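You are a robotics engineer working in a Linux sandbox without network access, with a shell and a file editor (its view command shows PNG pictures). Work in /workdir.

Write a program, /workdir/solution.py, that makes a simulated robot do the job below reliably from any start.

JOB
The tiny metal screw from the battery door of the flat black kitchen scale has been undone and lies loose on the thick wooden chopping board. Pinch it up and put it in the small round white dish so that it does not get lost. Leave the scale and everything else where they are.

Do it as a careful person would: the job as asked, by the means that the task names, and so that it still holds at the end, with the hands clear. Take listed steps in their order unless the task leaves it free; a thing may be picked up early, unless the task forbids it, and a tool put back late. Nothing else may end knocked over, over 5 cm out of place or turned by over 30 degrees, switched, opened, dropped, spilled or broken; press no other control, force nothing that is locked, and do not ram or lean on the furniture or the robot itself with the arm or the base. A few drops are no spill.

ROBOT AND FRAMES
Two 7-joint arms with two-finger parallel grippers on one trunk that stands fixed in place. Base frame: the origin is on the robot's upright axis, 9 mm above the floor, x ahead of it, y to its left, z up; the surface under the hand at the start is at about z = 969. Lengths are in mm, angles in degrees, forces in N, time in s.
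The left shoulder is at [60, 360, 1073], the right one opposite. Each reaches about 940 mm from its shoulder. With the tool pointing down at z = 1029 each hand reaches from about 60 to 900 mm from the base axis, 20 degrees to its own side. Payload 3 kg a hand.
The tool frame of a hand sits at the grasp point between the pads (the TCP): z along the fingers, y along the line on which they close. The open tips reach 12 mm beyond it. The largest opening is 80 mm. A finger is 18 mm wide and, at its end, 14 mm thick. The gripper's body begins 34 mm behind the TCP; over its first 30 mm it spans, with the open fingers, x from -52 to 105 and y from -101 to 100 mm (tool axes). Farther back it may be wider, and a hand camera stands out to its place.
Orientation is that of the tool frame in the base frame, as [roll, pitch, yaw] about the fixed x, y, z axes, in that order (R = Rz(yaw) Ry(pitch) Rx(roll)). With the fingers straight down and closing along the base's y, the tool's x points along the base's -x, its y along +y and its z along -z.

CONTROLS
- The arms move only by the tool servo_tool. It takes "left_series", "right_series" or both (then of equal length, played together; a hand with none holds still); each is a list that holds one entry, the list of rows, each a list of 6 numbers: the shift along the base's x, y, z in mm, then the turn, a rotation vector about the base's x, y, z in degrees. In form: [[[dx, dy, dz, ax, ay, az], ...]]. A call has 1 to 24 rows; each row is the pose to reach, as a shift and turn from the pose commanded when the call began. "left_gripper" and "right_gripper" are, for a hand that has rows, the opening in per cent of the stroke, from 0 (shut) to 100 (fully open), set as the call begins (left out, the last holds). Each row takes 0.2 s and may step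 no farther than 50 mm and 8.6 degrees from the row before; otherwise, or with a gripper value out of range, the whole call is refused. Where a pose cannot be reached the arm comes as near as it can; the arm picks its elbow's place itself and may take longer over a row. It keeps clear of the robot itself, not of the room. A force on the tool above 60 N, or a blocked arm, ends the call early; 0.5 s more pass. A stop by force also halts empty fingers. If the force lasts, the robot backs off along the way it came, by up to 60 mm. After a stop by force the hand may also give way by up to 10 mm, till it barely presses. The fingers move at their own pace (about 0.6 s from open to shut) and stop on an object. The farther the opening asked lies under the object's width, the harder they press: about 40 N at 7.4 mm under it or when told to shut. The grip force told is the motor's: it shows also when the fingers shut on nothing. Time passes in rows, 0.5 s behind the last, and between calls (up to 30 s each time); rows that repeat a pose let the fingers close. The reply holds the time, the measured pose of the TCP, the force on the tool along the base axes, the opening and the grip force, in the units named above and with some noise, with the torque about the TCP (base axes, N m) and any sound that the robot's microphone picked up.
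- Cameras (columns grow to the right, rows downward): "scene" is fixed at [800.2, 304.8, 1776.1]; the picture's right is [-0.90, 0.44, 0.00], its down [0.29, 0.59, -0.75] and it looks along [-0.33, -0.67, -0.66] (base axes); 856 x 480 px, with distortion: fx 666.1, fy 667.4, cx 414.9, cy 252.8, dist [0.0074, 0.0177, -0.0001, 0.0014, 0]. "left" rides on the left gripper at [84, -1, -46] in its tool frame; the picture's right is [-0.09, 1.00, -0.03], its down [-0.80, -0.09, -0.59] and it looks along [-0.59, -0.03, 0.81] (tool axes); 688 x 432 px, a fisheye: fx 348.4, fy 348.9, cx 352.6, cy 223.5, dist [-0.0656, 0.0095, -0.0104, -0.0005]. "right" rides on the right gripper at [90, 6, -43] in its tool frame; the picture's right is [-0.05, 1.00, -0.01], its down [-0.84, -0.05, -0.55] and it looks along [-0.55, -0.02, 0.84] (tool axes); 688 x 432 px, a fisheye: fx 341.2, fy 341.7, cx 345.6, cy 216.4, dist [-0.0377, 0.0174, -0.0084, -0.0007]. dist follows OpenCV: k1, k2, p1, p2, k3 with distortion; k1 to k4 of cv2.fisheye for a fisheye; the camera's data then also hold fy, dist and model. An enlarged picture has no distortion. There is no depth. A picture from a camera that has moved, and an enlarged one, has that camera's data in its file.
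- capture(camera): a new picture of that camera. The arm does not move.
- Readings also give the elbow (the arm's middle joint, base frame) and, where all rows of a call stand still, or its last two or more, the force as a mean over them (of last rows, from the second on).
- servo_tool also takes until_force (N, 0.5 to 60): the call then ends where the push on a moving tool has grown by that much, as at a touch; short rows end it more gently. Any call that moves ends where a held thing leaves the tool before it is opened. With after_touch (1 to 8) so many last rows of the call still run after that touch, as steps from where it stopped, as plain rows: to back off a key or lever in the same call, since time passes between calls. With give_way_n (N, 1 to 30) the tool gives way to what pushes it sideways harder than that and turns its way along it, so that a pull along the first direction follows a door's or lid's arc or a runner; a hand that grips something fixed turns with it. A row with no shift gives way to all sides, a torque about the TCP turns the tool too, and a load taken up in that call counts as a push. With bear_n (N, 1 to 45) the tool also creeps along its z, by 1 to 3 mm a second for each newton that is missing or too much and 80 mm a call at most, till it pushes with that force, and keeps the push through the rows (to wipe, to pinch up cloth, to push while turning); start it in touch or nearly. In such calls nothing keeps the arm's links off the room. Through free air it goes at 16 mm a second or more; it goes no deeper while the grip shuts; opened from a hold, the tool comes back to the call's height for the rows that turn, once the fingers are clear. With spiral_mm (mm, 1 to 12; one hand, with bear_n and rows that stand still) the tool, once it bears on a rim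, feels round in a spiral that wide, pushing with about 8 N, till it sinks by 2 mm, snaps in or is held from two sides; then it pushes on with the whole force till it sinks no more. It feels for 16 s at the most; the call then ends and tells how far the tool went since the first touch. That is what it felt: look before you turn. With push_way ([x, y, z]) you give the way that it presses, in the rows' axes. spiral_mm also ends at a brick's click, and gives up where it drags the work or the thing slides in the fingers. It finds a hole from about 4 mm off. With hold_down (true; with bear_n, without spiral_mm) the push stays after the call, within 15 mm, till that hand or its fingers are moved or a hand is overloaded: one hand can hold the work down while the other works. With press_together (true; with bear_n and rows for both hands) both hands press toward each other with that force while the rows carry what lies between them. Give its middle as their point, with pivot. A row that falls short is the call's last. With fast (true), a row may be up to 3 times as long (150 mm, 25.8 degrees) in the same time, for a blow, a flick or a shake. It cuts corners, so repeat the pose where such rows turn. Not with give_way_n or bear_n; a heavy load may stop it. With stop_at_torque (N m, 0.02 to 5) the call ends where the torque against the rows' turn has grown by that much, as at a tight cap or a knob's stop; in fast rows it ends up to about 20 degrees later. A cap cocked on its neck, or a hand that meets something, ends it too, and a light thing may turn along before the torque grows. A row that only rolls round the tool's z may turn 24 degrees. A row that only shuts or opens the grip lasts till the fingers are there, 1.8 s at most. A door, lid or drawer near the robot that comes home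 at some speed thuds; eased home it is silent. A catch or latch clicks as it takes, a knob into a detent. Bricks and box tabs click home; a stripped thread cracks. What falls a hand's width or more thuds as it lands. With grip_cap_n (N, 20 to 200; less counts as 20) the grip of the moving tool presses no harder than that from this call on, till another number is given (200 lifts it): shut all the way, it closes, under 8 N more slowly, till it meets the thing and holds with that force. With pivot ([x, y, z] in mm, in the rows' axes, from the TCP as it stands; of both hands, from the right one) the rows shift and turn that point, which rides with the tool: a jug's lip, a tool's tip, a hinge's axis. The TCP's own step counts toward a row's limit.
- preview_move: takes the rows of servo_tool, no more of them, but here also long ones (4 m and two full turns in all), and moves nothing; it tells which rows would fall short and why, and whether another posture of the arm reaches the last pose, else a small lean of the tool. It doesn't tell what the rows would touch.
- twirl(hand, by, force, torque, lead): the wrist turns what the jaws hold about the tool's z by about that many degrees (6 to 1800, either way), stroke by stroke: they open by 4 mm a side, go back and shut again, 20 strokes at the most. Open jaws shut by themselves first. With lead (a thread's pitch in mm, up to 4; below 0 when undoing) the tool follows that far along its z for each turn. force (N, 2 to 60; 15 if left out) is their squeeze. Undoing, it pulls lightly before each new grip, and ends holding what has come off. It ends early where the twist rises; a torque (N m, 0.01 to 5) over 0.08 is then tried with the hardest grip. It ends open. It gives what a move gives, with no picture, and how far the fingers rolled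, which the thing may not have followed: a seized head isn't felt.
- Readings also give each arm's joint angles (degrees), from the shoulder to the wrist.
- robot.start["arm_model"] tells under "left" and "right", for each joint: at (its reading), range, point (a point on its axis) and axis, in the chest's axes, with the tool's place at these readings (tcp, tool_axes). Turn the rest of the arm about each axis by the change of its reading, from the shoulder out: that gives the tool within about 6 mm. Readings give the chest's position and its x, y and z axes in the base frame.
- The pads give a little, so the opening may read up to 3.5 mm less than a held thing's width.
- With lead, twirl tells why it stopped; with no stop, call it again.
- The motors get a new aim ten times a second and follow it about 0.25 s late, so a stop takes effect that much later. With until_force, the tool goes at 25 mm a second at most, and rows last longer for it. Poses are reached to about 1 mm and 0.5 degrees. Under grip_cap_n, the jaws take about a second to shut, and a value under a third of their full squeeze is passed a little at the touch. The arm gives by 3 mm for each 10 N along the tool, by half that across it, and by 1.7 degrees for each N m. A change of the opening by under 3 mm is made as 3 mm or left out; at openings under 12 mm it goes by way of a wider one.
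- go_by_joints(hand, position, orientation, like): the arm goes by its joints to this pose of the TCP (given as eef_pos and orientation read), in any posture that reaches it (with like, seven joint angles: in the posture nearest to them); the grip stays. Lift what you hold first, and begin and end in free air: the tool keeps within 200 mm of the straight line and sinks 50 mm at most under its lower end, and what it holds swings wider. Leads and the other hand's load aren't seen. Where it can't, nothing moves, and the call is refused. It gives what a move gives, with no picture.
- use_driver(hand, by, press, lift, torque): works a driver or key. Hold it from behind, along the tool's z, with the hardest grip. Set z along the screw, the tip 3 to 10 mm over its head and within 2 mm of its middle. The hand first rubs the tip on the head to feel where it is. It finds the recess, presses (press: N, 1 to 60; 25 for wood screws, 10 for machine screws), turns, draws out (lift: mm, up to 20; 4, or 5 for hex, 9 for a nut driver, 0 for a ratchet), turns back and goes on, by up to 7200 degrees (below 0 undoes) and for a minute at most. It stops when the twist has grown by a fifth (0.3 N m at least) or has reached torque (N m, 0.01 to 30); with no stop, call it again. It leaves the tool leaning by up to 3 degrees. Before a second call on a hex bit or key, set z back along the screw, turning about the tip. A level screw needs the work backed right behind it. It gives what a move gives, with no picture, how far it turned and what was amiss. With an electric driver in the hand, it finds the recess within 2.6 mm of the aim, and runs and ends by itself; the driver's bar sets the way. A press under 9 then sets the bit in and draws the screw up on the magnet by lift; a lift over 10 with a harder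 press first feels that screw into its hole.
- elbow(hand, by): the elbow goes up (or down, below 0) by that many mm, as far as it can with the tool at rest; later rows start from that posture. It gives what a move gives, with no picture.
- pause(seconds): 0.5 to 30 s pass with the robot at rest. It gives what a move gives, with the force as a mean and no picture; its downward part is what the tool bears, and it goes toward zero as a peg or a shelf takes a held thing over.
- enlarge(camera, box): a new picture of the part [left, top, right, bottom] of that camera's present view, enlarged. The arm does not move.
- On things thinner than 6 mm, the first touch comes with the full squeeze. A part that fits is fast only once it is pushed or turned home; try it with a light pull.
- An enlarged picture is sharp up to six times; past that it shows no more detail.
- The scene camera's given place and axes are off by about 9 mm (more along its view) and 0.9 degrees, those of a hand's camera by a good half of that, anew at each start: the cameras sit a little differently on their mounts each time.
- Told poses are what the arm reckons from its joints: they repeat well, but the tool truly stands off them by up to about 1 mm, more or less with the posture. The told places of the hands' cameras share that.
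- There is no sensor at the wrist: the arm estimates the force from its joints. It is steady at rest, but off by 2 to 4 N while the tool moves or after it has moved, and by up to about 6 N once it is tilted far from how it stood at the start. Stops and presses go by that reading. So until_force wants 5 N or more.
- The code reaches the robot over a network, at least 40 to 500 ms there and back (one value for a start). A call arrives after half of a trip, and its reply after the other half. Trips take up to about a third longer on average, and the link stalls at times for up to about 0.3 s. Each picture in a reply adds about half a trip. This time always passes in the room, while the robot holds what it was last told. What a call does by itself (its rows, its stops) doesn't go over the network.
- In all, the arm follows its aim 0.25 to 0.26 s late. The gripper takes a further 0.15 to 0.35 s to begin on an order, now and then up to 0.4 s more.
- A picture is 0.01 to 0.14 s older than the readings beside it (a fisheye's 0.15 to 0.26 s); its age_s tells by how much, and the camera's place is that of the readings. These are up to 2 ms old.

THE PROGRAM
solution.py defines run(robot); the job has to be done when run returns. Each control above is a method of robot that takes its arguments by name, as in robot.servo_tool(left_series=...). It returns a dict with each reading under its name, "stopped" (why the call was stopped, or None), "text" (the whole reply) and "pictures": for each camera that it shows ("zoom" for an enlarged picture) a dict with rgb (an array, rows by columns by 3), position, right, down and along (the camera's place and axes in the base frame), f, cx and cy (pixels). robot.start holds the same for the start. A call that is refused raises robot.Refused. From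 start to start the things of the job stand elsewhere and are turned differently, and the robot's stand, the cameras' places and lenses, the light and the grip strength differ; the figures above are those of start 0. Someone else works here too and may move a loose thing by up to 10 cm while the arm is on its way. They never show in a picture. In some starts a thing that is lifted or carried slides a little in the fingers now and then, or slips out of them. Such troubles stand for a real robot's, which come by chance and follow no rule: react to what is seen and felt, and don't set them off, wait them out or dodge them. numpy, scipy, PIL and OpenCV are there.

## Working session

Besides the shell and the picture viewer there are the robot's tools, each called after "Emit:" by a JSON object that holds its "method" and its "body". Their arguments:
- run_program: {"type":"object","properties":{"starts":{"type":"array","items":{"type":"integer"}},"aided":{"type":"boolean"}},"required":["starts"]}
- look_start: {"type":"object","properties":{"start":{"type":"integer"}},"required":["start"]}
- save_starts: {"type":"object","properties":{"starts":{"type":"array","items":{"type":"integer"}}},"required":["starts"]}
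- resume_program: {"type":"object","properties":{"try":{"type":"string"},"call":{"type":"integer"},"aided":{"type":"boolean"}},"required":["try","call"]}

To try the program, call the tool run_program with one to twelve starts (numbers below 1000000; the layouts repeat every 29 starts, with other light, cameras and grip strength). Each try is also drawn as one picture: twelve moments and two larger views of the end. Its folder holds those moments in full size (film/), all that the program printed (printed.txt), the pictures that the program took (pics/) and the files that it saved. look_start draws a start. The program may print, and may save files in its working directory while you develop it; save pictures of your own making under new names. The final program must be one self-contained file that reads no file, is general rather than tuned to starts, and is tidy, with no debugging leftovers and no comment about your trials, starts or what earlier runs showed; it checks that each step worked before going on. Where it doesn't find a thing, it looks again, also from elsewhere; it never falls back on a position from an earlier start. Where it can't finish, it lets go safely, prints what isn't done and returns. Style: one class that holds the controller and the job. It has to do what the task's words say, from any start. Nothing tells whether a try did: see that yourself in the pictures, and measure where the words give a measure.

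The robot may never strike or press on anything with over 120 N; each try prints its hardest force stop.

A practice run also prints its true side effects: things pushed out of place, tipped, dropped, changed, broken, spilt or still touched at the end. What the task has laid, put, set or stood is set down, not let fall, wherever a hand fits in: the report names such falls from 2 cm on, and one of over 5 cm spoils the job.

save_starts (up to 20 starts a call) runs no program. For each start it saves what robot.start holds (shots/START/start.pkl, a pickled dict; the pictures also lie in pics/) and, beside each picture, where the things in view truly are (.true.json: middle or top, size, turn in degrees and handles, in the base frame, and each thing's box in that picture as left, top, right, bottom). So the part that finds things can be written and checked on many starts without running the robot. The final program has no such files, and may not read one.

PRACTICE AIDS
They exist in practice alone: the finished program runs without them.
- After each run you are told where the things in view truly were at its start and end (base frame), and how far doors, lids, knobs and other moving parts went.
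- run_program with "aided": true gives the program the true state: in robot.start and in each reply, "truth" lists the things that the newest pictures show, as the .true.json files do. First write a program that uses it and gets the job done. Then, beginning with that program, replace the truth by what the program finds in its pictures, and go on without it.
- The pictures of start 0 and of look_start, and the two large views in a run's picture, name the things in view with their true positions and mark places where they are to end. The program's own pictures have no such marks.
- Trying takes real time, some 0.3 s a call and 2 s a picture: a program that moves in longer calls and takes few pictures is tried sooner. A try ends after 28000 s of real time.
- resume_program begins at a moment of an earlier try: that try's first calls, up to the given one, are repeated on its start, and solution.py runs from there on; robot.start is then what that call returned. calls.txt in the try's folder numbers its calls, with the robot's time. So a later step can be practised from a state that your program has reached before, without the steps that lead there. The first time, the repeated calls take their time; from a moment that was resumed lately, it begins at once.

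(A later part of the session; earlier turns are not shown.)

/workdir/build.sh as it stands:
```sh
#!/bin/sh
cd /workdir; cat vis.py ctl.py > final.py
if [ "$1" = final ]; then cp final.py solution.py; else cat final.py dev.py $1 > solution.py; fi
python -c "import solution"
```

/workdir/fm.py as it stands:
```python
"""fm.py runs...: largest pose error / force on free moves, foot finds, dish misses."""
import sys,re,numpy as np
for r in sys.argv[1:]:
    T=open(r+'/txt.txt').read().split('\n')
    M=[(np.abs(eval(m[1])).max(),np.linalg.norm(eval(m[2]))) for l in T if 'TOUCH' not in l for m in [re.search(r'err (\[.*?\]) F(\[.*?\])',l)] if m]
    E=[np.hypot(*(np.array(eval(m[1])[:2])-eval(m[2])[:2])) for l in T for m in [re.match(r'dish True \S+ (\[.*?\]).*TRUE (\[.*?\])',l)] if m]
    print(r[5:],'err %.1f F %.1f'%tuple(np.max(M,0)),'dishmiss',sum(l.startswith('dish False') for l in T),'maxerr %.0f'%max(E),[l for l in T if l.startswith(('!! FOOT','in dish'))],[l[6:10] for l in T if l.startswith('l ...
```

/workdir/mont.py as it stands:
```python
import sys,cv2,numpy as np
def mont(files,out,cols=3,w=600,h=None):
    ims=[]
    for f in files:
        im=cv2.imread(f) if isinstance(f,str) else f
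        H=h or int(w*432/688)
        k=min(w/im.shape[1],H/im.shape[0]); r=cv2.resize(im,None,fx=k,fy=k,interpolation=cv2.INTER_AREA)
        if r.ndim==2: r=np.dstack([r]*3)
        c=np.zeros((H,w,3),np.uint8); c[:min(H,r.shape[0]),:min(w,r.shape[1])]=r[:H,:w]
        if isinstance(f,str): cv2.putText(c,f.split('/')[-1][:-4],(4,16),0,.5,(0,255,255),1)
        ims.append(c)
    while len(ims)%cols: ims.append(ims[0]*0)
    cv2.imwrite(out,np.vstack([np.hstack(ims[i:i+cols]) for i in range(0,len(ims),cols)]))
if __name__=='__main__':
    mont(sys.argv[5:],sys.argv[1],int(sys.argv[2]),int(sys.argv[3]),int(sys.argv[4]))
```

Emit:
{"method": "run_program", "body": {"starts": [74,68,92,66,70,83], "aided": true}}

```text
start 74: the program ran to its end; ended at 164 s after 84 calls; force stops 0; side effects: none; picture: runs/021_start74/film.png
truly, at the start (base frame, mm): screw middle [646.0, 408.0, 1028.0], turned 176.0 degrees; ramekin middle [749.0, 414.0, 1048.0], turned 104.0 degrees
truly, at the end (base frame, mm): screw middle [696.0, 348.0, 1032.0], turned 135.0 degrees; ramekin middle [707.0, 353.0, 1048.0], turned 105.0 degrees; chopping board middle [709.0, 321.0, 995.0], turned -92.0 degrees; kitchen scale middle [711.0, 218.0, 1034.0], turned 88.0 degrees; kitchen scale tare button middle [797.0, 267.0, 1044.0], slid to -0.0 (shut 0.0, open 2.0)
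truly, parts that move: kitchen scale tare button slides from 0 (shut) to 2 (open) mm: -0 at the start, -0 to -0 on the way, -0 at the end; microwave start button slides from 0 (shut) to 2 (open) mm: -0 at the start, -0 to -0 on the way, -0 at the end; microwave time dial turns from 0 (shut) to 240 (open) degrees: 0 at the start, 0 to 0 on the way, 0 at the end; microwave stop button slides from 0 (shut) to 2 (open) mm: -0 at the start, -0 to -0 on the way, -0 at the end; toaster cancel button slides from 0 (shut) to 2 (open) mm: -0 at the start, -0 to -0 on the way, -0 at the end; toaster lever slides from 0 (shut) to 81 (open) mm: -0 at the start, -0 to -0 on the way, -0 at the end; toaster browning dial turns from 0 (shut) to 250 (open) degrees: 100 at the start, 100 to 100 on the way, 100 at the end; microwave door turns from 0 (shut) to 100 (open) degrees: 0 at the start, 0 to 0 on the way, 0 at the end
Setback: stopped in row 10 (left hand): the held thing left the tool; the commanded pose is now the measured one
The screw lies in the dish.

start 68: the program ran to its end; ended at 140 s after 81 calls; force stops 0; side effects: none; picture: runs/021_start68/film.png
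truly, at the start (base frame, mm): screw middle [611.0, -286.0, 920.0], turned 57.0 degrees; ramekin middle [678.0, -196.0, 938.0], turned 126.0 degrees; kitchen scale middle [577.0, -444.0, 925.0], turned 50.0 degrees; kitchen scale tare button middle [663.0, -456.0, 934.0], slid to -0.0 (shut 0.0, open 2.0); chopping board middle [631.0, -370.0, 891.0], turned -130.0 degrees
truly, at the end (base frame, mm): screw middle [688.0, -279.0, 923.0], turned 98.0 degrees; ramekin middle [690.0, -281.0, 938.0], turned 126.0 degrees; kitchen scale middle [577.0, -444.0, 925.0], turned 50.0 degrees; chopping board middle [631.0, -370.0, 891.0], turned -130.0 degrees; oven mode dial middle [277.0, -479.0, 767.0], turned to 0.0 degrees (shut 0.0, open 270.0); kitchen scale tare button middle [663.0, -456.0, 934.0], slid to -0.0 (shut 0.0, open 2.0)
truly, parts that move: kitchen scale tare button slides from 0 (shut) to 2 (open) mm: -0 at the start, -0 to -0 on the way, -0 at the end; oven mode dial turns from 0 (shut) to 270 (open) degrees: 0 at the start, 0 to 0 on the way, 0 at the end; microwave start button slides from 0 (shut) to 2 (open) mm: -0 at the start, -0 to -0 on the way, -0 at the end; microwave time dial turns from 0 (shut) to 240 (open) degrees: 0 at the start, 0 to 0 on the way, 0 at the end; microwave stop button slides from 0 (shut) to 2 (open) mm: -0 at the start, -0 to -0 on the way, -0 at the end; toaster lever slides from 0 (shut) to 72 (open) mm: -0 at the start, -0 to -0 on the way, -0 at the end; microwave door turns from 0 (shut) to 100 (open) degrees: 0 at the start, 0 to 0 on the way, 0 at the end; toaster browning dial turns from 0 (shut) to 250 (open) degrees: 100 at the start, 100 to 100 on the way, 100 at the end
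The screw lies in the dish.

start 92: the program ran to its end; ended at 219 s after 105 calls; force stops 0; side effects: none; picture: runs/021_start92/film.png
truly, at the start (base frame, mm): screw middle [776.0, -178.0, 1034.0], turned 96.0 degrees; ramekin middle [839.0, -255.0, 1054.0], turned 20.0 degrees; kitchen scale middle [693.0, -327.0, 1040.0], turned 42.0 degrees; kitchen scale tare button middle [787.0, -355.0, 1051.0], slid to -0.0 (shut 0.0, open 2.0); chopping board middle [766.0, -254.0, 1001.0], turned -138.0 degrees
truly, at the end (base frame, mm): ramekin middle [879.0, -206.0, 1054.0], turned 19.0 degrees; kitchen scale middle [693.0, -327.0, 1040.0], turned 42.0 degrees; kitchen scale tare button middle [787.0, -355.0, 1051.0], slid to -0.0 (shut 0.0, open 2.0); oven mode dial middle [264.0, -461.0, 861.0], turned to 0.0 degrees (shut 0.0, open 270.0); chopping board middle [766.0, -254.0, 1001.0], turned -138.0 degrees
truly, parts that move: kitchen scale tare button slides from 0 (shut) to 2 (open) mm: -0 at the start, -0 to -0 on the way, -0 at the end; oven mode dial turns from 0 (shut) to 270 (open) degrees: 0 at the start, 0 to 0 on the way, 0 at the end; microwave start button slides from 0 (shut) to 2 (open) mm: -0 at the start, -0 to -0 on the way, -0 at the end; microwave time dial turns from 0 (shut) to 240 (open) degrees: 0 at the start, 0 to 0 on the way, 0 at the end; microwave stop button slides from 0 (shut) to 2 (open) mm: -0 at the start, -0 to -0 on the way, -0 at the end; toaster cancel button slides from 0 (shut) to 2 (open) mm: -0 at the start, -0 to -0 on the way, -0 at the end; toaster lever slides from 0 (shut) to 81 (open) mm: -0 at the start, -0 to -0 on the way, -0 at the end; toaster browning dial turns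 from 0 (shut) to 250 (open) degrees: 100 at the start, 100 to 100 on the way, 100 at the end
Setback: stopped in row 10 (right hand): the held thing left the tool; the commanded pose is now the measured one
The screw lies in the dish.

start 66: the program ran to its end; ended at 181 s after 78 calls; force stops 0; side effects: none; picture: runs/021_start66/film.png
truly, at the start (base frame, mm): screw middle [750.0, -99.0, 1008.0], turned -139.0 degrees; ramekin middle [839.0, -68.0, 1028.0], turned 120.0 degrees; kitchen scale middle [716.0, -269.0, 1014.0], turned 50.0 degrees
truly, at the end (base frame, mm): ramekin middle [839.0, -68.0, 1028.0], turned 120.0 degrees; kitchen scale middle [716.0, -269.0, 1014.0], turned 50.0 degrees; chopping board middle [778.0, -188.0, 976.0], turned -130.0 degrees; kitchen scale tare button middle [812.0, -283.0, 1025.0], slid to -0.0 (shut 0.0, open 2.0); oven mode dial middle [324.0, -448.0, 838.0], turned to 0.0 degrees (shut 0.0, open 270.0)
truly, parts that move: kitchen scale tare button slides from 0 (shut) to 2 (open) mm: -0 at the start, -0 to -0 on the way, -0 at the end; oven mode dial turns from 0 (shut) to 270 (open) degrees: 0 at the start, 0 to 0 on the way, 0 at the end; microwave start button slides from 0 (shut) to 2 (open) mm: -0 at the start, -0 to -0 on the way, -0 at the end; microwave stop button slides from 0 (shut) to 2 (open) mm: -0 at the start, -0 to -0 on the way, -0 at the end; microwave time dial turns from 0 (shut) to 240 (open) degrees: 0 at the start, 0 to 0 on the way, 0 at the end; microwave door turns from 0 (shut) to 100 (open) degrees: 0 at the start, 0 to 0 on the way, 0 at the end; toaster lever slides from 0 (shut) to 79 (open) mm: -0 at the start, -0 to -0 on the way, -0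 at the end; toaster browning dial turns from 0 (shut) to 250 (open) degrees: 100 at the start, 100 to 100 on the way, 100 at the end
The screw lies in the dish.

start 70: the program ran to its end; ended at 131 s after 70 calls; force stops 0; side effects: none; picture: runs/021_start70/film.png
truly, at the start (base frame, mm): screw middle [682.0, -227.0, 1051.0], turned 114.0 degrees; ramekin middle [812.0, -173.0, 1072.0], turned -71.0 degrees; kitchen scale middle [608.0, -399.0, 1057.0], turned 48.0 degrees
truly, at the end (base frame, mm): screw middle [810.0, -173.0, 1055.0], turned 120.0 degrees; ramekin middle [812.0, -173.0, 1072.0], turned -71.0 degrees; kitchen scale middle [608.0, -399.0, 1057.0], turned 48.0 degrees; chopping board middle [674.0, -319.0, 1018.0], turned -132.0 degrees; kitchen scale tare button middle [706.0, -418.0, 1068.0], slid to -0.0 (shut 0.0, open 2.0); oven mode dial middle [225.0, -473.0, 877.0], turned to 0.0 degrees (shut 0.0, open 270.0)
truly, parts that move: kitchen scale tare button slides from 0 (shut) to 2 (open) mm: -0 at the start, -0 to -0 on the way, -0 at the end; oven mode dial turns from 0 (shut) to 270 (open) degrees: 0 at the start, 0 to 0 on the way, 0 at the end; microwave start button slides from 0 (shut) to 2 (open) mm: -0 at the start, -0 to -0 on the way, -0 at the end; microwave time dial turns from 0 (shut) to 240 (open) degrees: 0 at the start, 0 to 0 on the way, 0 at the end; microwave stop button slides from 0 (shut) to 2 (open) mm: -0 at the start, -0 to -0 on the way, -0 at the end; toaster lever slides from 0 (shut) to 82 (open) mm: -0 at the start, -0 to -0 on the way, -0 at the end; toaster browning dial turns from 0 (shut) to 250 (open) degrees: 100 at the start, 100 to 100 on the way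, 100 at the end; microwave door turns from 0 (shut) to 100 (open) degrees: 0 at the start, 0 to 0 on the way, 0 at the end
The screw lies in the dish.

start 83: the program ran to its end; ended at 126 s after 75 calls; force stops 0; side effects: none; picture: runs/021_start83/film.png
truly, at the start (base frame, mm): screw middle [678.0, -205.0, 1008.0], turned -168.0 degrees; ramekin middle [799.0, -161.0, 1028.0], turned -47.0 degrees; kitchen scale middle [618.0, -355.0, 1014.0], turned 36.0 degrees; kitchen scale tare button middle [707.0, -391.0, 1024.0], slid to -0.0 (shut 0.0, open 2.0); chopping board middle [696.0, -292.0, 976.0], turned -144.0 degrees
truly, at the end (base frame, mm): screw middle [801.0, -160.0, 1012.0], turned 104.0 degrees; ramekin middle [799.0, -161.0, 1028.0], turned -47.0 degrees; kitchen scale middle [618.0, -355.0, 1014.0], turned 36.0 degrees; chopping board middle [696.0, -292.0, 976.0], turned -144.0 degrees; kitchen scale tare button middle [707.0, -391.0, 1024.0], slid to -0.0 (shut 0.0, open 2.0); oven mode dial middle [231.0, -512.0, 840.0], turned to 0.0 degrees (shut 0.0, open 270.0)
truly, parts that move: kitchen scale tare button slides from 0 (shut) to 2 (open) mm: -0 at the start, -0 to -0 on the way, -0 at the end; oven mode dial turns from 0 (shut) to 270 (open) degrees: 0 at the start, 0 to 0 on the way, 0 at the end; microwave stop button slides from 0 (shut) to 2 (open) mm: -0 at the start, -0 to -0 on the way, -0 at the end; microwave start button slides from 0 (shut) to 2 (open) mm: -0 at the start, -0 to -0 on the way, -0 at the end; microwave time dial turns from 0 (shut) to 240 (open) degrees: 0 at the start, 0 to 0 on the way, 0 at the end; microwave door turns from 0 (shut) to 100 (open) degrees: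 0 at the start, 0 to 0 on the way, 0 at the end; toaster lever slides from 0 (shut) to 79 (open) mm: -0 at the start, -0 to -0 on the way, -0 at the end; toaster browning dial turns from 0 (shut) to 250 (open) degrees: 100 at the start, 100 to 100 on the way, 100 at the end
The screw lies in the dish.
```

```bash
cd /workdir && python fm.py runs/021_* | sed "s/in dish //g"; python sm.py runs/021_start92 | sed 's/.*FOOT None>//' | cut -c1-600; python mont.py v/a.png 2 500 314 $(ls runs/021_start92/pics/*.png | tail -1) $(ls runs/021_start66/pics/*.png | tail -1); ./build.sh final
```

```text
021_start66 err 0.7 F 4.0 dishmiss 0 maxerr 8 ['False', '!! FOOT None', 'True'] ['0.85']
021_start68 err 0.6 F 4.1 dishmiss 1 maxerr 3 ['False', '!! FOOT None', 'True'] ['1.62', '-0.0']
021_start70 err 1.0 F 3.4 dishmiss 0 maxerr 3 ['False', '!! FOOT None', 'True'] ['0.37']
021_start74 err 1.1 F 6.1 dishmiss 1 maxerr 5 ['False', '!! FOOT ([72.8, -10.8], -9, 0.36)', 'True'] ['0.50', '0.5', '0.06']
021_start83 err 0.7 F 4.6 dishmiss 1 maxerr 2 ['False', '!! FOOT None', 'True'] ['1.25', '0.05']
021_start92 err 1.7 F 3.8 dishmiss 0 maxerr 14 ['False', '!! FOOT None', 'False', 'True'] ['1.69', '-0.0', '0.79', '0.04']
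 d.67/1 s.68/2 P(y4 ln0 open22 cost0 rel0 clear5.9)>1.69 o2.4 <!! move: stopped in row 10 (right hand): the held thing left> d.59/0 s d.57/2 s d.53/2 s <in dish False> d.67/1 s.66/2 d.61/1 s.58/3 P(y17 ln10 open50 WEAK cost1 rel-90 clear3.8)>-0.0 o32.5 SHIFT[-82.7, 69.4, 0.0] edge -56>0.79 o32.6 d.50/1 s.53/4 P(y-73 ln0 open22 cost2 rel-0 clear23.7)>0.04 o2.4 d.68/1 R(y11 ln18 gap6.0 clear3.4) d.54/2 <in dish True>
```

View /workdir/v/a.png

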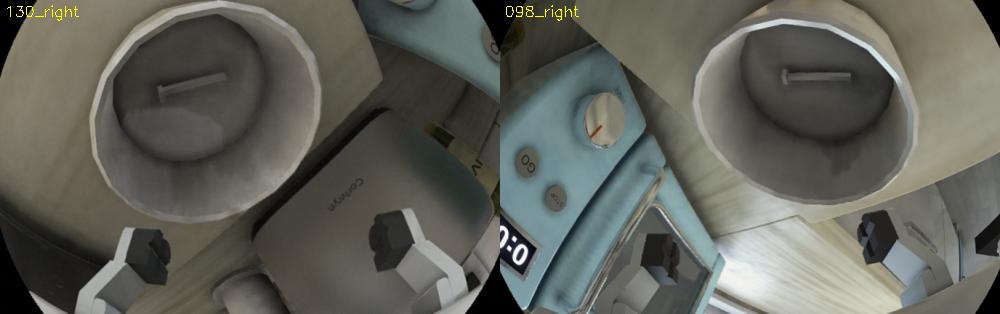

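```bash
cd /workdir && ./build.sh final && cmp final.py solution.py && grep -c "_pk\|truth\|open(" solution.py
```

```text
2
```

Emit:
{"method": "run_program", "body": {"starts": [110,111,112,113,114,115,116,117,118,119], "aided": false}}

```text
start 110: the program ran to its end; ended at 62 s after 26 calls; force stops 0; side effects: none; picture: runs/022_start110/film.png
truly, at the start (base frame, mm): screw middle [567.0, 291.0, 946.0], turned -74.0 degrees; ramekin middle [574.0, 378.0, 965.0], turned 15.0 degrees; kitchen scale middle [613.0, 117.0, 951.0], turned 82.0 degrees; kitchen scale tare button middle [696.0, 153.0, 961.0], slid to -0.0 (shut 0.0, open 2.0); chopping board middle [621.0, 210.0, 916.0], turned -98.0 degrees
truly, at the end (base frame, mm): screw middle [570.0, 378.0, 949.0], turned -27.0 degrees; ramekin middle [574.0, 378.0, 965.0], turned 15.0 degrees; chopping board middle [621.0, 210.0, 916.0], turned -98.0 degrees; kitchen scale middle [613.0, 117.0, 951.0], turned 82.0 degrees; kitchen scale tare button middle [696.0, 153.0, 961.0], slid to -0.0 (shut 0.0, open 2.0)
truly, parts that move: kitchen scale tare button slides from 0 (shut) to 2 (open) mm: -0 at the start, -0 to -0 on the way, -0 at the end; microwave stop button slides from 0 (shut) to 2 (open) mm: -0 at the start, -0 to -0 on the way, -0 at the end; microwave time dial turns from 0 (shut) to 240 (open) degrees: 0 at the start, 0 to 0 on the way, 0 at the end; microwave start button slides from 0 (shut) to 2 (open) mm: -0 at the start, -0 to -0 on the way, -0 at the end; microwave door turns from 0 (shut) to 100 (open) degrees: 0 at the start, 0 to 0 on the way, 0 at the end; toaster lever slides from 0 (shut) to 74 (open) mm: -0 at the start, -0 to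 -0 on the way, -0 at the end; toaster cancel button slides from 0 (shut) to 2 (open) mm: -0 at the start, -0 to -0 on the way, -0 at the end
The screw lies in the dish.

start 111: the program ran to its end; ended at 97 s after 38 calls; force stops 0; side effects: none; picture: runs/022_start111/film.png
truly, at the start (base frame, mm): screw middle [721.0, -268.0, 1024.0], turned -123.0 degrees; ramekin middle [775.0, -195.0, 1044.0], turned 60.0 degrees; kitchen scale middle [666.0, -408.0, 1030.0], turned 42.0 degrees
truly, at the end (base frame, mm): screw middle [772.0, -195.0, 1028.0], turned -78.0 degrees; ramekin middle [775.0, -195.0, 1044.0], turned 60.0 degrees; kitchen scale middle [666.0, -408.0, 1030.0], turned 42.0 degrees; chopping board middle [739.0, -335.0, 991.0], turned -138.0 degrees; oven mode dial middle [260.0, -523.0, 851.0], turned to 0.0 degrees (shut 0.0, open 270.0); kitchen scale tare button middle [761.0, -436.0, 1040.0], slid to -0.0 (shut 0.0, open 2.0)
truly, parts that move: oven mode dial turns from 0 (shut) to 270 (open) degrees: 0 at the start, 0 to 0 on the way, 0 at the end; kitchen scale tare button slides from 0 (shut) to 2 (open) mm: -0 at the start, -0 to -0 on the way, -0 at the end; microwave start button slides from 0 (shut) to 2 (open) mm: -0 at the start, -0 to -0 on the way, -0 at the end; microwave stop button slides from 0 (shut) to 2 (open) mm: -0 at the start, -0 to -0 on the way, -0 at the end; microwave time dial turns from 0 (shut) to 240 (open) degrees: 0 at the start, 0 to 0 on the way, 0 at the end; microwave door turns from 0 (shut) to 100 (open) degrees: 0 at the start, 0 to 0 on the way, 0 at the end; toaster lever slides from 0 (shut) to 81 (open) mm: -0 at the start, -0 to -0 on the way, -0 at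 the end; toaster browning dial turns from 0 (shut) to 250 (open) degrees: 100 at the start, 100 to 100 on the way, 100 at the end
The screw lies in the dish.

start 112: the program ran to its end; ended at 65 s after 27 calls; force stops 0; side effects: none; picture: runs/022_start112/film.png
truly, at the start (base frame, mm): screw middle [678.0, -205.0, 1008.0], turned -168.0 degrees; ramekin middle [799.0, -161.0, 1028.0], turned -47.0 degrees; kitchen scale middle [618.0, -355.0, 1014.0], turned 36.0 degrees; kitchen scale tare button middle [707.0, -391.0, 1024.0], slid to -0.0 (shut 0.0, open 2.0); chopping board middle [696.0, -292.0, 976.0], turned -144.0 degrees; microwave door middle [954.0, 83.0, 1088.0], turned to 0.0 degrees (shut 0.0, open 100.0)
truly, at the end (base frame, mm): screw middle [842.0, -210.0, 1012.0], turned 102.0 degrees; ramekin middle [840.0, -213.0, 1028.0], turned -47.0 degrees; kitchen scale middle [618.0, -355.0, 1014.0], turned 36.0 degrees; chopping board middle [696.0, -292.0, 976.0], turned -144.0 degrees; kitchen scale tare button middle [707.0, -391.0, 1024.0], slid to -0.0 (shut 0.0, open 2.0); oven mode dial middle [231.0, -512.0, 840.0], turned to 0.0 degrees (shut 0.0, open 270.0)
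truly, parts that move: kitchen scale tare button slides from 0 (shut) to 2 (open) mm: -0 at the start, -0 to -0 on the way, -0 at the end; microwave door turns from 0 (shut) to 100 (open) degrees: 0 at the start, 0 to 0 on the way, 0 at the end; oven mode dial turns from 0 (shut) to 270 (open) degrees: 0 at the start, 0 to 0 on the way, 0 at the end; microwave stop button slides from 0 (shut) to 2 (open) mm: -0 at the start, -0 to -0 on the way, -0 at the end; microwave start button slides from 0 (shut) to 2 (open) mm: -0 at the start, -0 to -0 on the way, -0 at the end; microwave time dial turns from 0 (shut) to 240 (open) degrees: 0 at the start, 0 to 0 on the way, 0 at the end; toaster lever slides from 0 (shut) to 79 (open) mm: -0 at the start, -0 to -0 on the way, -0 at the end; toaster browning dial turns from 0 (shut) to 250 (open) degrees: 100 at the start, 100 to 100 on the way, 100 at the end
The screw lies in the dish.

start 113: the program ran to its end; ended at 84 s after 38 calls; force stops 0; side effects: none; picture: runs/022_start113/film.png
truly, at the start (base frame, mm): screw middle [581.0, 287.0, 900.0], turned -99.0 degrees; ramekin middle [561.0, 345.0, 917.0], turned 111.0 degrees; kitchen scale middle [674.0, 161.0, 905.0], turned 100.0 degrees; microwave door middle [553.0, 757.0, 971.0], turned to 0.0 degrees (shut 0.0, open 100.0); microwave stop button middle [693.0, 626.0, 979.0], slid to -0.0 (shut 0.0, open 2.0); kitchen scale tare button middle [738.0, 218.0, 914.0], slid to -0.0 (shut 0.0, open 2.0); chopping board middle [654.0, 248.0, 871.0], turned -80.0 degrees; microwave start button middle [721.0, 603.0, 979.0], slid to -0.0 (shut 0.0, open 2.0); microwave time dial middle [702.0, 608.0, 912.0], turned to 0.0 degrees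 (shut 0.0, open 240.0)
truly, at the end (base frame, mm): screw middle [559.0, 346.0, 903.0], turned -92.0 degrees; ramekin middle [561.0, 345.0, 917.0], turned 111.0 degrees; chopping board middle [654.0, 248.0, 871.0], turned -80.0 degrees; kitchen scale middle [674.0, 161.0, 905.0], turned 100.0 degrees; kitchen scale tare button middle [738.0, 218.0, 914.0], slid to -0.0 (shut 0.0, open 2.0); microwave stop button middle [693.0, 626.0, 979.0], slid to -0.0 (shut 0.0, open 2.0); microwave time dial middle [702.0, 608.0, 912.0], turned to 0.0 degrees (shut 0.0, open 240.0); microwave start button middle [721.0, 603.0, 979.0], slid to -0.0 (shut 0.0, open 2.0); microwave door middle [553.0, 757.0, 971.0], turned to 0.0 degrees (shut 0.0, open 100.0)
truly, parts that move: microwave door turns from 0 (shut) to 100 (open) degrees: 0 at the start, 0 to 0 on the way, 0 at the end; microwave stop button slides from 0 (shut) to 2 (open) mm: -0 at the start, -0 to -0 on the way, -0 at the end; kitchen scale tare button slides from 0 (shut) to 2 (open) mm: -0 at the start, -0 to -0 on the way, -0 at the end; microwave start button slides from 0 (shut) to 2 (open) mm: -0 at the start, -0 to -0 on the way, -0 at the end; microwave time dial turns from 0 (shut) to 240 (open) degrees: 0 at the start, 0 to 0 on the way, 0 at the end; toaster cancel button slides from 0 (shut) to 2 (open) mm: -0 at the start, -0 to -0 on the way, -0 at the end; toaster lever slides from 0 (shut) to 70 (open) mm: -0 at the start, -0 to -0 on the way, -0 at the end; toaster browning dial turns from 0 (shut) to 250 (open) degrees: 100 at the start, 100 to 100 on the way, 100 at the end
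The screw lies in the dish.

start 114: the program ran to its end; ended at 60 s after 26 calls; force stops 0; side effects: none; picture: runs/022_start114/film.png
truly, at the start (base frame, mm): screw middle [636.0, -155.0, 924.0], turned -65.0 degrees; ramekin middle [766.0, -152.0, 942.0], turned 14.0 degrees; kitchen scale middle [568.0, -319.0, 929.0], turned 49.0 degrees; kitchen scale tare button middle [655.0, -334.0, 939.0], slid to -0.0 (shut 0.0, open 2.0); chopping board middle [625.0, -247.0, 895.0], turned -131.0 degrees; microwave door middle [935.0, 100.0, 997.0], turned to 0.0 degrees (shut 0.0, open 100.0); pepper mill button middle [796.0, -696.0, 1027.0], slid to -0.0 (shut 0.0, open 2.0)
truly, at the end (base frame, mm): screw middle [762.0, -154.0, 927.0], turned -58.0 degrees; ramekin middle [766.0, -152.0, 942.0], turned 14.0 degrees; kitchen scale middle [568.0, -319.0, 929.0], turned 49.0 degrees; chopping board middle [625.0, -247.0, 895.0], turned -131.0 degrees; kitchen scale tare button middle [655.0, -334.0, 939.0], slid to -0.0 (shut 0.0, open 2.0); oven mode dial middle [285.0, -459.0, 770.0], turned to 0.0 degrees (shut 0.0, open 270.0)
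truly, parts that move: kitchen scale tare button slides from 0 (shut) to 2 (open) mm: -0 at the start, -0 to -0 on the way, -0 at the end; microwave door turns from 0 (shut) to 100 (open) degrees: 0 at the start, 0 to 0 on the way, 0 at the end; pepper mill button slides from 0 (shut) to 2 (open) mm: -0 at the start, -0 to -0 on the way, -0 at the end; oven mode dial turns from 0 (shut) to 270 (open) degrees: 0 at the start, 0 to 0 on the way, 0 at the end; microwave start button slides from 0 (shut) to 2 (open) mm: -0 at the start, -0 to -0 on the way, -0 at the end; microwave time dial turns from 0 (shut) to 240 (open) degrees: 0 at the start, 0 to 0 on the way, 0 at the end; microwave stop button slides from 0 (shut) to 2 (open) mm: -0 at the start, -0 to -0 on the way, -0 at the end; toaster lever slides from 0 (shut) to 72 (open) mm: -0 at the start, -0 to -0 on the way, -0 at the end
The screw lies in the dish.

start 115: the program ran to its end; ended at 70 s after 28 calls; force stops 0; side effects: none; picture: runs/022_start115/film.png
truly, at the start (base frame, mm): screw middle [632.0, 207.0, 904.0], turned 24.0 degrees; ramekin middle [753.0, 221.0, 922.0], turned -19.0 degrees; kitchen scale middle [674.0, 62.0, 909.0], turned 83.0 degrees; kitchen scale tare button middle [752.0, 99.0, 919.0], slid to -0.0 (shut 0.0, open 2.0); microwave door middle [647.0, 683.0, 976.0], turned to 0.0 degrees (shut 0.0, open 100.0); chopping board middle [680.0, 154.0, 875.0], turned -97.0 degrees; microwave stop button middle [771.0, 534.0, 985.0], slid to -0.0 (shut 0.0, open 2.0); microwave start button middle [797.0, 507.0, 985.0], slid to -0.0 (shut 0.0, open 2.0); speaker middle [755.0, 760.0, 1119.0], turned -46.0 degrees
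truly, at the end (base frame, mm): screw middle [754.0, 220.0, 908.0], turned 77.0 degrees; ramekin middle [753.0, 221.0, 922.0], turned -19.0 degrees; chopping board middle [680.0, 154.0, 875.0], turned -97.0 degrees; kitchen scale middle [674.0, 62.0, 909.0], turned 83.0 degrees; kitchen scale tare button middle [752.0, 99.0, 919.0], slid to -0.0 (shut 0.0, open 2.0)
truly, parts that move: kitchen scale tare button slides from 0 (shut) to 2 (open) mm: -0 at the start, -0 to -0 on the way, -0 at the end; microwave door turns from 0 (shut) to 100 (open) degrees: 0 at the start, 0 to 0 on the way, 0 at the end; microwave stop button slides from 0 (shut) to 2 (open) mm: -0 at the start, -0 to -0 on the way, -0 at the end; microwave start button slides from 0 (shut) to 2 (open) mm: -0 at the start, -0 to -0 on the way, -0 at the end; toaster cancel button slides from 0 (shut) to 2 (open) mm: -0 at the start, -0 to -0 on the way, -0 at the end; toaster lever slides from 0 (shut) to 71 (open) mm: -0 at the start, -0 to -0 on the way, -0 at the end; toaster browning dial turns from 0 (shut) to 250 (open) degrees: 100 at the start, 100 to 100 on the way, 100 at the end; microwave time dial turns from 0 (shut) to 240 (open) degrees: 0 at the start, 0 to 0 on the way, 0 at the end
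The screw lies in the dish.

start 116: the program ran to its end; ended at 60 s after 26 calls; force stops 0; side effects: none; picture: runs/022_start116/film.png
truly, at the start (base frame, mm): screw middle [678.0, -226.0, 1031.0], turned -50.0 degrees; ramekin middle [807.0, -276.0, 1052.0], turned -38.0 degrees; kitchen scale middle [606.0, -379.0, 1037.0], turned 46.0 degrees; kitchen scale tare button middle [703.0, -401.0, 1048.0], slid to -0.0 (shut 0.0, open 2.0)
truly, at the end (base frame, mm): screw middle [807.0, -277.0, 1035.0], turned -98.0 degrees; ramekin middle [808.0, -276.0, 1052.0], turned -38.0 degrees; kitchen scale middle [606.0, -379.0, 1037.0], turned 46.0 degrees; chopping board middle [675.0, -301.0, 998.0], turned -134.0 degrees; kitchen scale tare button middle [703.0, -401.0, 1048.0], slid to -0.0 (shut 0.0, open 2.0); oven mode dial middle [221.0, -502.0, 857.0], turned to -0.0 degrees (shut 0.0, open 270.0)
truly, parts that move: kitchen scale tare button slides from 0 (shut) to 2 (open) mm: -0 at the start, -0 to -0 on the way, -0 at the end; oven mode dial turns from 0 (shut) to 270 (open) degrees: -0 at the start, -0 to -0 on the way, -0 at the end; microwave start button slides from 0 (shut) to 2 (open) mm: -0 at the start, -0 to -0 on the way, -0 at the end; microwave time dial turns from 0 (shut) to 240 (open) degrees: 0 at the start, 0 to 0 on the way, 0 at the end; toaster cancel button slides from 0 (shut) to 2 (open) mm: -0 at the start, -0 to -0 on the way, -0 at the end; microwave stop button slides from 0 (shut) to 2 (open) mm: -0 at the start, -0 to -0 on the way, -0 at the end; toaster lever slides from 0 (shut) to 82 (open) mm: -0 at the start, -0 to -0 on the way, -0 at the end; toaster browning dial turns from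 0 (shut) to 250 (open) degrees: 100 at the start, 100 to 100 on the way, 100 at the end
The screw lies in the dish.

start 117: the program ran to its end; ended at 71 s after 27 calls; force stops 0; side effects: none; picture: runs/022_start117/film.png
truly, at the start (base frame, mm): screw middle [717.0, -156.0, 928.0], turned -84.0 degrees; ramekin middle [857.0, -193.0, 946.0], turned 3.0 degrees; kitchen scale middle [649.0, -322.0, 933.0], turned 41.0 degrees; kitchen scale tare button middle [734.0, -349.0, 943.0], slid to -0.0 (shut 0.0, open 2.0)
truly, at the end (base frame, mm): screw middle [790.0, -146.0, 931.0], turned -75.0 degrees; ramekin middle [792.0, -146.0, 946.0], turned 2.0 degrees; kitchen scale middle [649.0, -322.0, 933.0], turned 41.0 degrees; chopping board middle [717.0, -258.0, 898.0], turned -139.0 degrees; kitchen scale tare button middle [734.0, -349.0, 943.0], slid to -0.0 (shut 0.0, open 2.0); oven mode dial middle [321.0, -483.0, 771.0], turned to 0.0 degrees (shut 0.0, open 270.0); kitchen roll middle [865.0, -478.0, 988.0], turned -125.0 degrees; kitchen roll stand middle [865.0, -478.0, 1016.0], turned -125.0 degrees
truly, parts that move: kitchen scale tare button slides from 0 (shut) to 2 (open) mm: -0 at the start, -0 to -0 on the way, -0 at the end; oven mode dial turns from 0 (shut) to 270 (open) degrees: 0 at the start, 0 to 0 on the way, 0 at the end; microwave start button slides from 0 (shut) to 2 (open) mm: -0 at the start, -0 to -0 on the way, -0 at the end; microwave time dial turns from 0 (shut) to 240 (open) degrees: 0 at the start, 0 to 0 on the way, 0 at the end; microwave stop button slides from 0 (shut) to 2 (open) mm: -0 at the start, -0 to -0 on the way, -0 at the end; toaster lever slides from 0 (shut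) to 74 (open) mm: -0 at the start, -0 to -0 on the way, -0 at the end; toaster cancel button slides from 0 (shut) to 2 (open) mm: -0 at the start, -0 to -0 on the way, -0 at the end; toaster browning dial turns from 0 (shut) to 250 (open) degrees: 100 at the start, 100 to 100 on the way, 100 at the end
The screw lies in the dish.

start 118: the program ran to its end; ended at 81 s after 33 calls; force stops 0; side effects: none; picture: runs/022_start118/film.png
truly, at the start (base frame, mm): screw middle [621.0, -253.0, 899.0], turned 40.0 degrees; ramekin middle [784.0, -238.0, 917.0], turned 107.0 degrees; kitchen scale middle [576.0, -373.0, 904.0], turned 49.0 degrees; kitchen scale tare button middle [660.0, -386.0, 914.0], slid to -0.0 (shut 0.0, open 2.0); chopping board middle [631.0, -302.0, 871.0], turned -131.0 degrees; microwave door middle [971.0, -3.0, 970.0], turned to 0.0 degrees (shut 0.0, open 100.0); oven mode dial middle [281.0, -475.0, 749.0], turned to 0.0 degrees (shut 0.0, open 270.0)
truly, at the end (base frame, mm): screw middle [779.0, -226.0, 903.0], turned 123.0 degrees; ramekin middle [784.0, -238.0, 917.0], turned 107.0 degrees; kitchen scale middle [576.0, -373.0, 904.0], turned 49.0 degrees; chopping board middle [631.0, -302.0, 871.0], turned -131.0 degrees; kitchen scale tare button middle [660.0, -386.0, 914.0], slid to -0.0 (shut 0.0, open 2.0); oven mode dial middle [281.0, -475.0, 749.0], turned to 0.0 degrees (shut 0.0, open 270.0)
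truly, parts that move: kitchen scale tare button slides from 0 (shut) to 2 (open) mm: -0 at the start, -0 to -0 on the way, -0 at the end; microwave door turns from 0 (shut) to 100 (open) degrees: 0 at the start, 0 to 0 on the way, 0 at the end; oven mode dial turns from 0 (shut) to 270 (open) degrees: 0 at the start, 0 to 0 on the way, 0 at the end; microwave start button slides from 0 (shut) to 2 (open) mm: -0 at the start, -0 to -0 on the way, -0 at the end; microwave time dial turns from 0 (shut) to 240 (open) degrees: 0 at the start, 0 to 0 on the way, 0 at the end; microwave stop button slides from 0 (shut) to 2 (open) mm: -0 at the start, -0 to -0 on the way, -0 at the end; toaster lever slides from 0 (shut) to 70 (open) mm: -0 at the start, -0 to -0 on the way, -0 at the end; microwave turntable turns from 0 (shut) to 360 (open) degrees: -0 at the start, -0 to -0 on the way, -0 at the end
Setback: stopped in row 7 (right hand): the held thing left the tool; the commanded pose is now the measured one
Setback: the screw slipped out of the fingers
The screw lies in the dish.

start 119: the program ran to its end; ended at 83 s after 35 calls; force stops 0; side effects: none; picture: runs/022_start119/film.png
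truly, at the start (base frame, mm): screw middle [406.0, 223.0, 1038.0], turned 30.0 degrees; ramekin middle [532.0, 247.0, 1058.0], turned 48.0 degrees; microwave stop button middle [520.0, 488.0, 1130.0], slid to -0.0 (shut 0.0, open 2.0); microwave start button middle [552.0, 460.0, 1130.0], slid to -0.0 (shut 0.0, open 2.0); microwave door middle [360.0, 641.0, 1120.0], turned to 0.0 degrees (shut 0.0, open 100.0); speaker middle [472.0, 742.0, 1283.0], turned -40.0 degrees; speaker stand middle [506.0, 725.0, 1323.0], turned -40.0 degrees; microwave time dial middle [530.0, 467.0, 1052.0], turned to 0.0 degrees (shut 0.0, open 240.0); microwave middle [506.0, 724.0, 1113.0], turned -40.0 degrees; kitchen scale middle [469.0, 62.0, 1044.0], turned 90.0 degrees; kitchen scale tare button middle [554.0, 113.0, 1054.0], slid to -0.0 (shut 0.0, open 2.0); chopping board middle [465.0, 165.0, 1005.0], turned -90.0 degrees; lid middle [832.0, 539.0, 1277.0], turned -98.0 degrees
truly, at the end (base frame, mm): screw middle [532.0, 247.0, 1041.0], turned -13.0 degrees; ramekin middle [532.0, 247.0, 1058.0], turned 48.0 degrees; chopping board middle [465.0, 165.0, 1005.0], turned -90.0 degrees; microwave stop button middle [520.0, 488.0, 1130.0], slid to -0.0 (shut 0.0, open 2.0); microwave time dial middle [530.0, 467.0, 1052.0], turned to 0.0 degrees (shut 0.0, open 240.0); microwave start button middle [552.0, 460.0, 1130.0], slid to -0.0 (shut 0.0, open 2.0); kitchen scale middle [469.0, 62.0, 1044.0], turned 90.0 degrees; kitchen scale tare button middle [554.0, 113.0, 1054.0], slid to -0.0 (shut 0.0, open 2.0); microwave door middle [360.0, 641.0, 1120.0], turned to 0.0 degrees (shut 0.0, open 100.0); toaster cancel button middle [747.0, 204.0, 1016.0], slid to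 -0.0 (shut 0.0, open 2.0); toaster lever middle [780.0, 301.0, 1111.0], slid to -0.0 (shut 0.0, open 81.0); toaster middle [780.0, 334.0, 1077.0], turned 0.0 degrees
truly, parts that move: microwave stop button slides from 0 (shut) to 2 (open) mm: -0 at the start, -0 to -0 on the way, -0 at the end; microwave start button slides from 0 (shut) to 2 (open) mm: -0 at the start, -0 to -0 on the way, -0 at the end; microwave door turns from 0 (shut) to 100 (open) degrees: 0 at the start, 0 to 0 on the way, 0 at the end; microwave time dial turns from 0 (shut) to 240 (open) degrees: 0 at the start, 0 to 0 on the way, 0 at the end; kitchen scale tare button slides from 0 (shut) to 2 (open) mm: -0 at the start, -0 to -0 on the way, -0 at the end; toaster cancel button slides from 0 (shut) to 2 (open) mm: -0 at the start, -0 to -0 on the way, -0 at the end; toaster lever slides from 0 (shut) to 81 (open) mm: -0 at the start, -0 to -0 on the way, -0 at the end; toaster browning dial turns from 0 (shut) to 250 (open) degrees: 100 at the start, 100 to 100 on the way, 100 at the end
Setback: stopped in row 5 (left hand): the held thing left the tool; the commanded pose is now the measured one
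The screw lies in the dish.
```

```bash
cd /workdir && grep -n "_pk\|truth\|open(" solution.py; cmp solution.py runs/022_start118/solution.py && echo same; sed -n 10,33p runs/022_start118/calls.txt | sed 's/ s servo_tool//' | tr '\n' ';'; echo; python mont.py v/a.png 4 300 188 $(ls runs/022_start118/pics/*.png | tail -4)
```

```text
1080:            self.lay_in_the_open(screw)
1082:    def lay_in_the_open(self, screw):
same
10 28.2;11 30.6;12 35.0;13 37.6;14 39.8;15 41.9;16 44.0;17 46.7;18 47.0 s capture;19 51.5;20 51.7 s capture;21 55.0;22 57.8;23 60.9;24 63.0;25 65.2;26 67.6;27 67.9 s capture;28 69.9;29 72.0;30 74.0;31 76.6;32 76.9 s capture;33 81.1;
```

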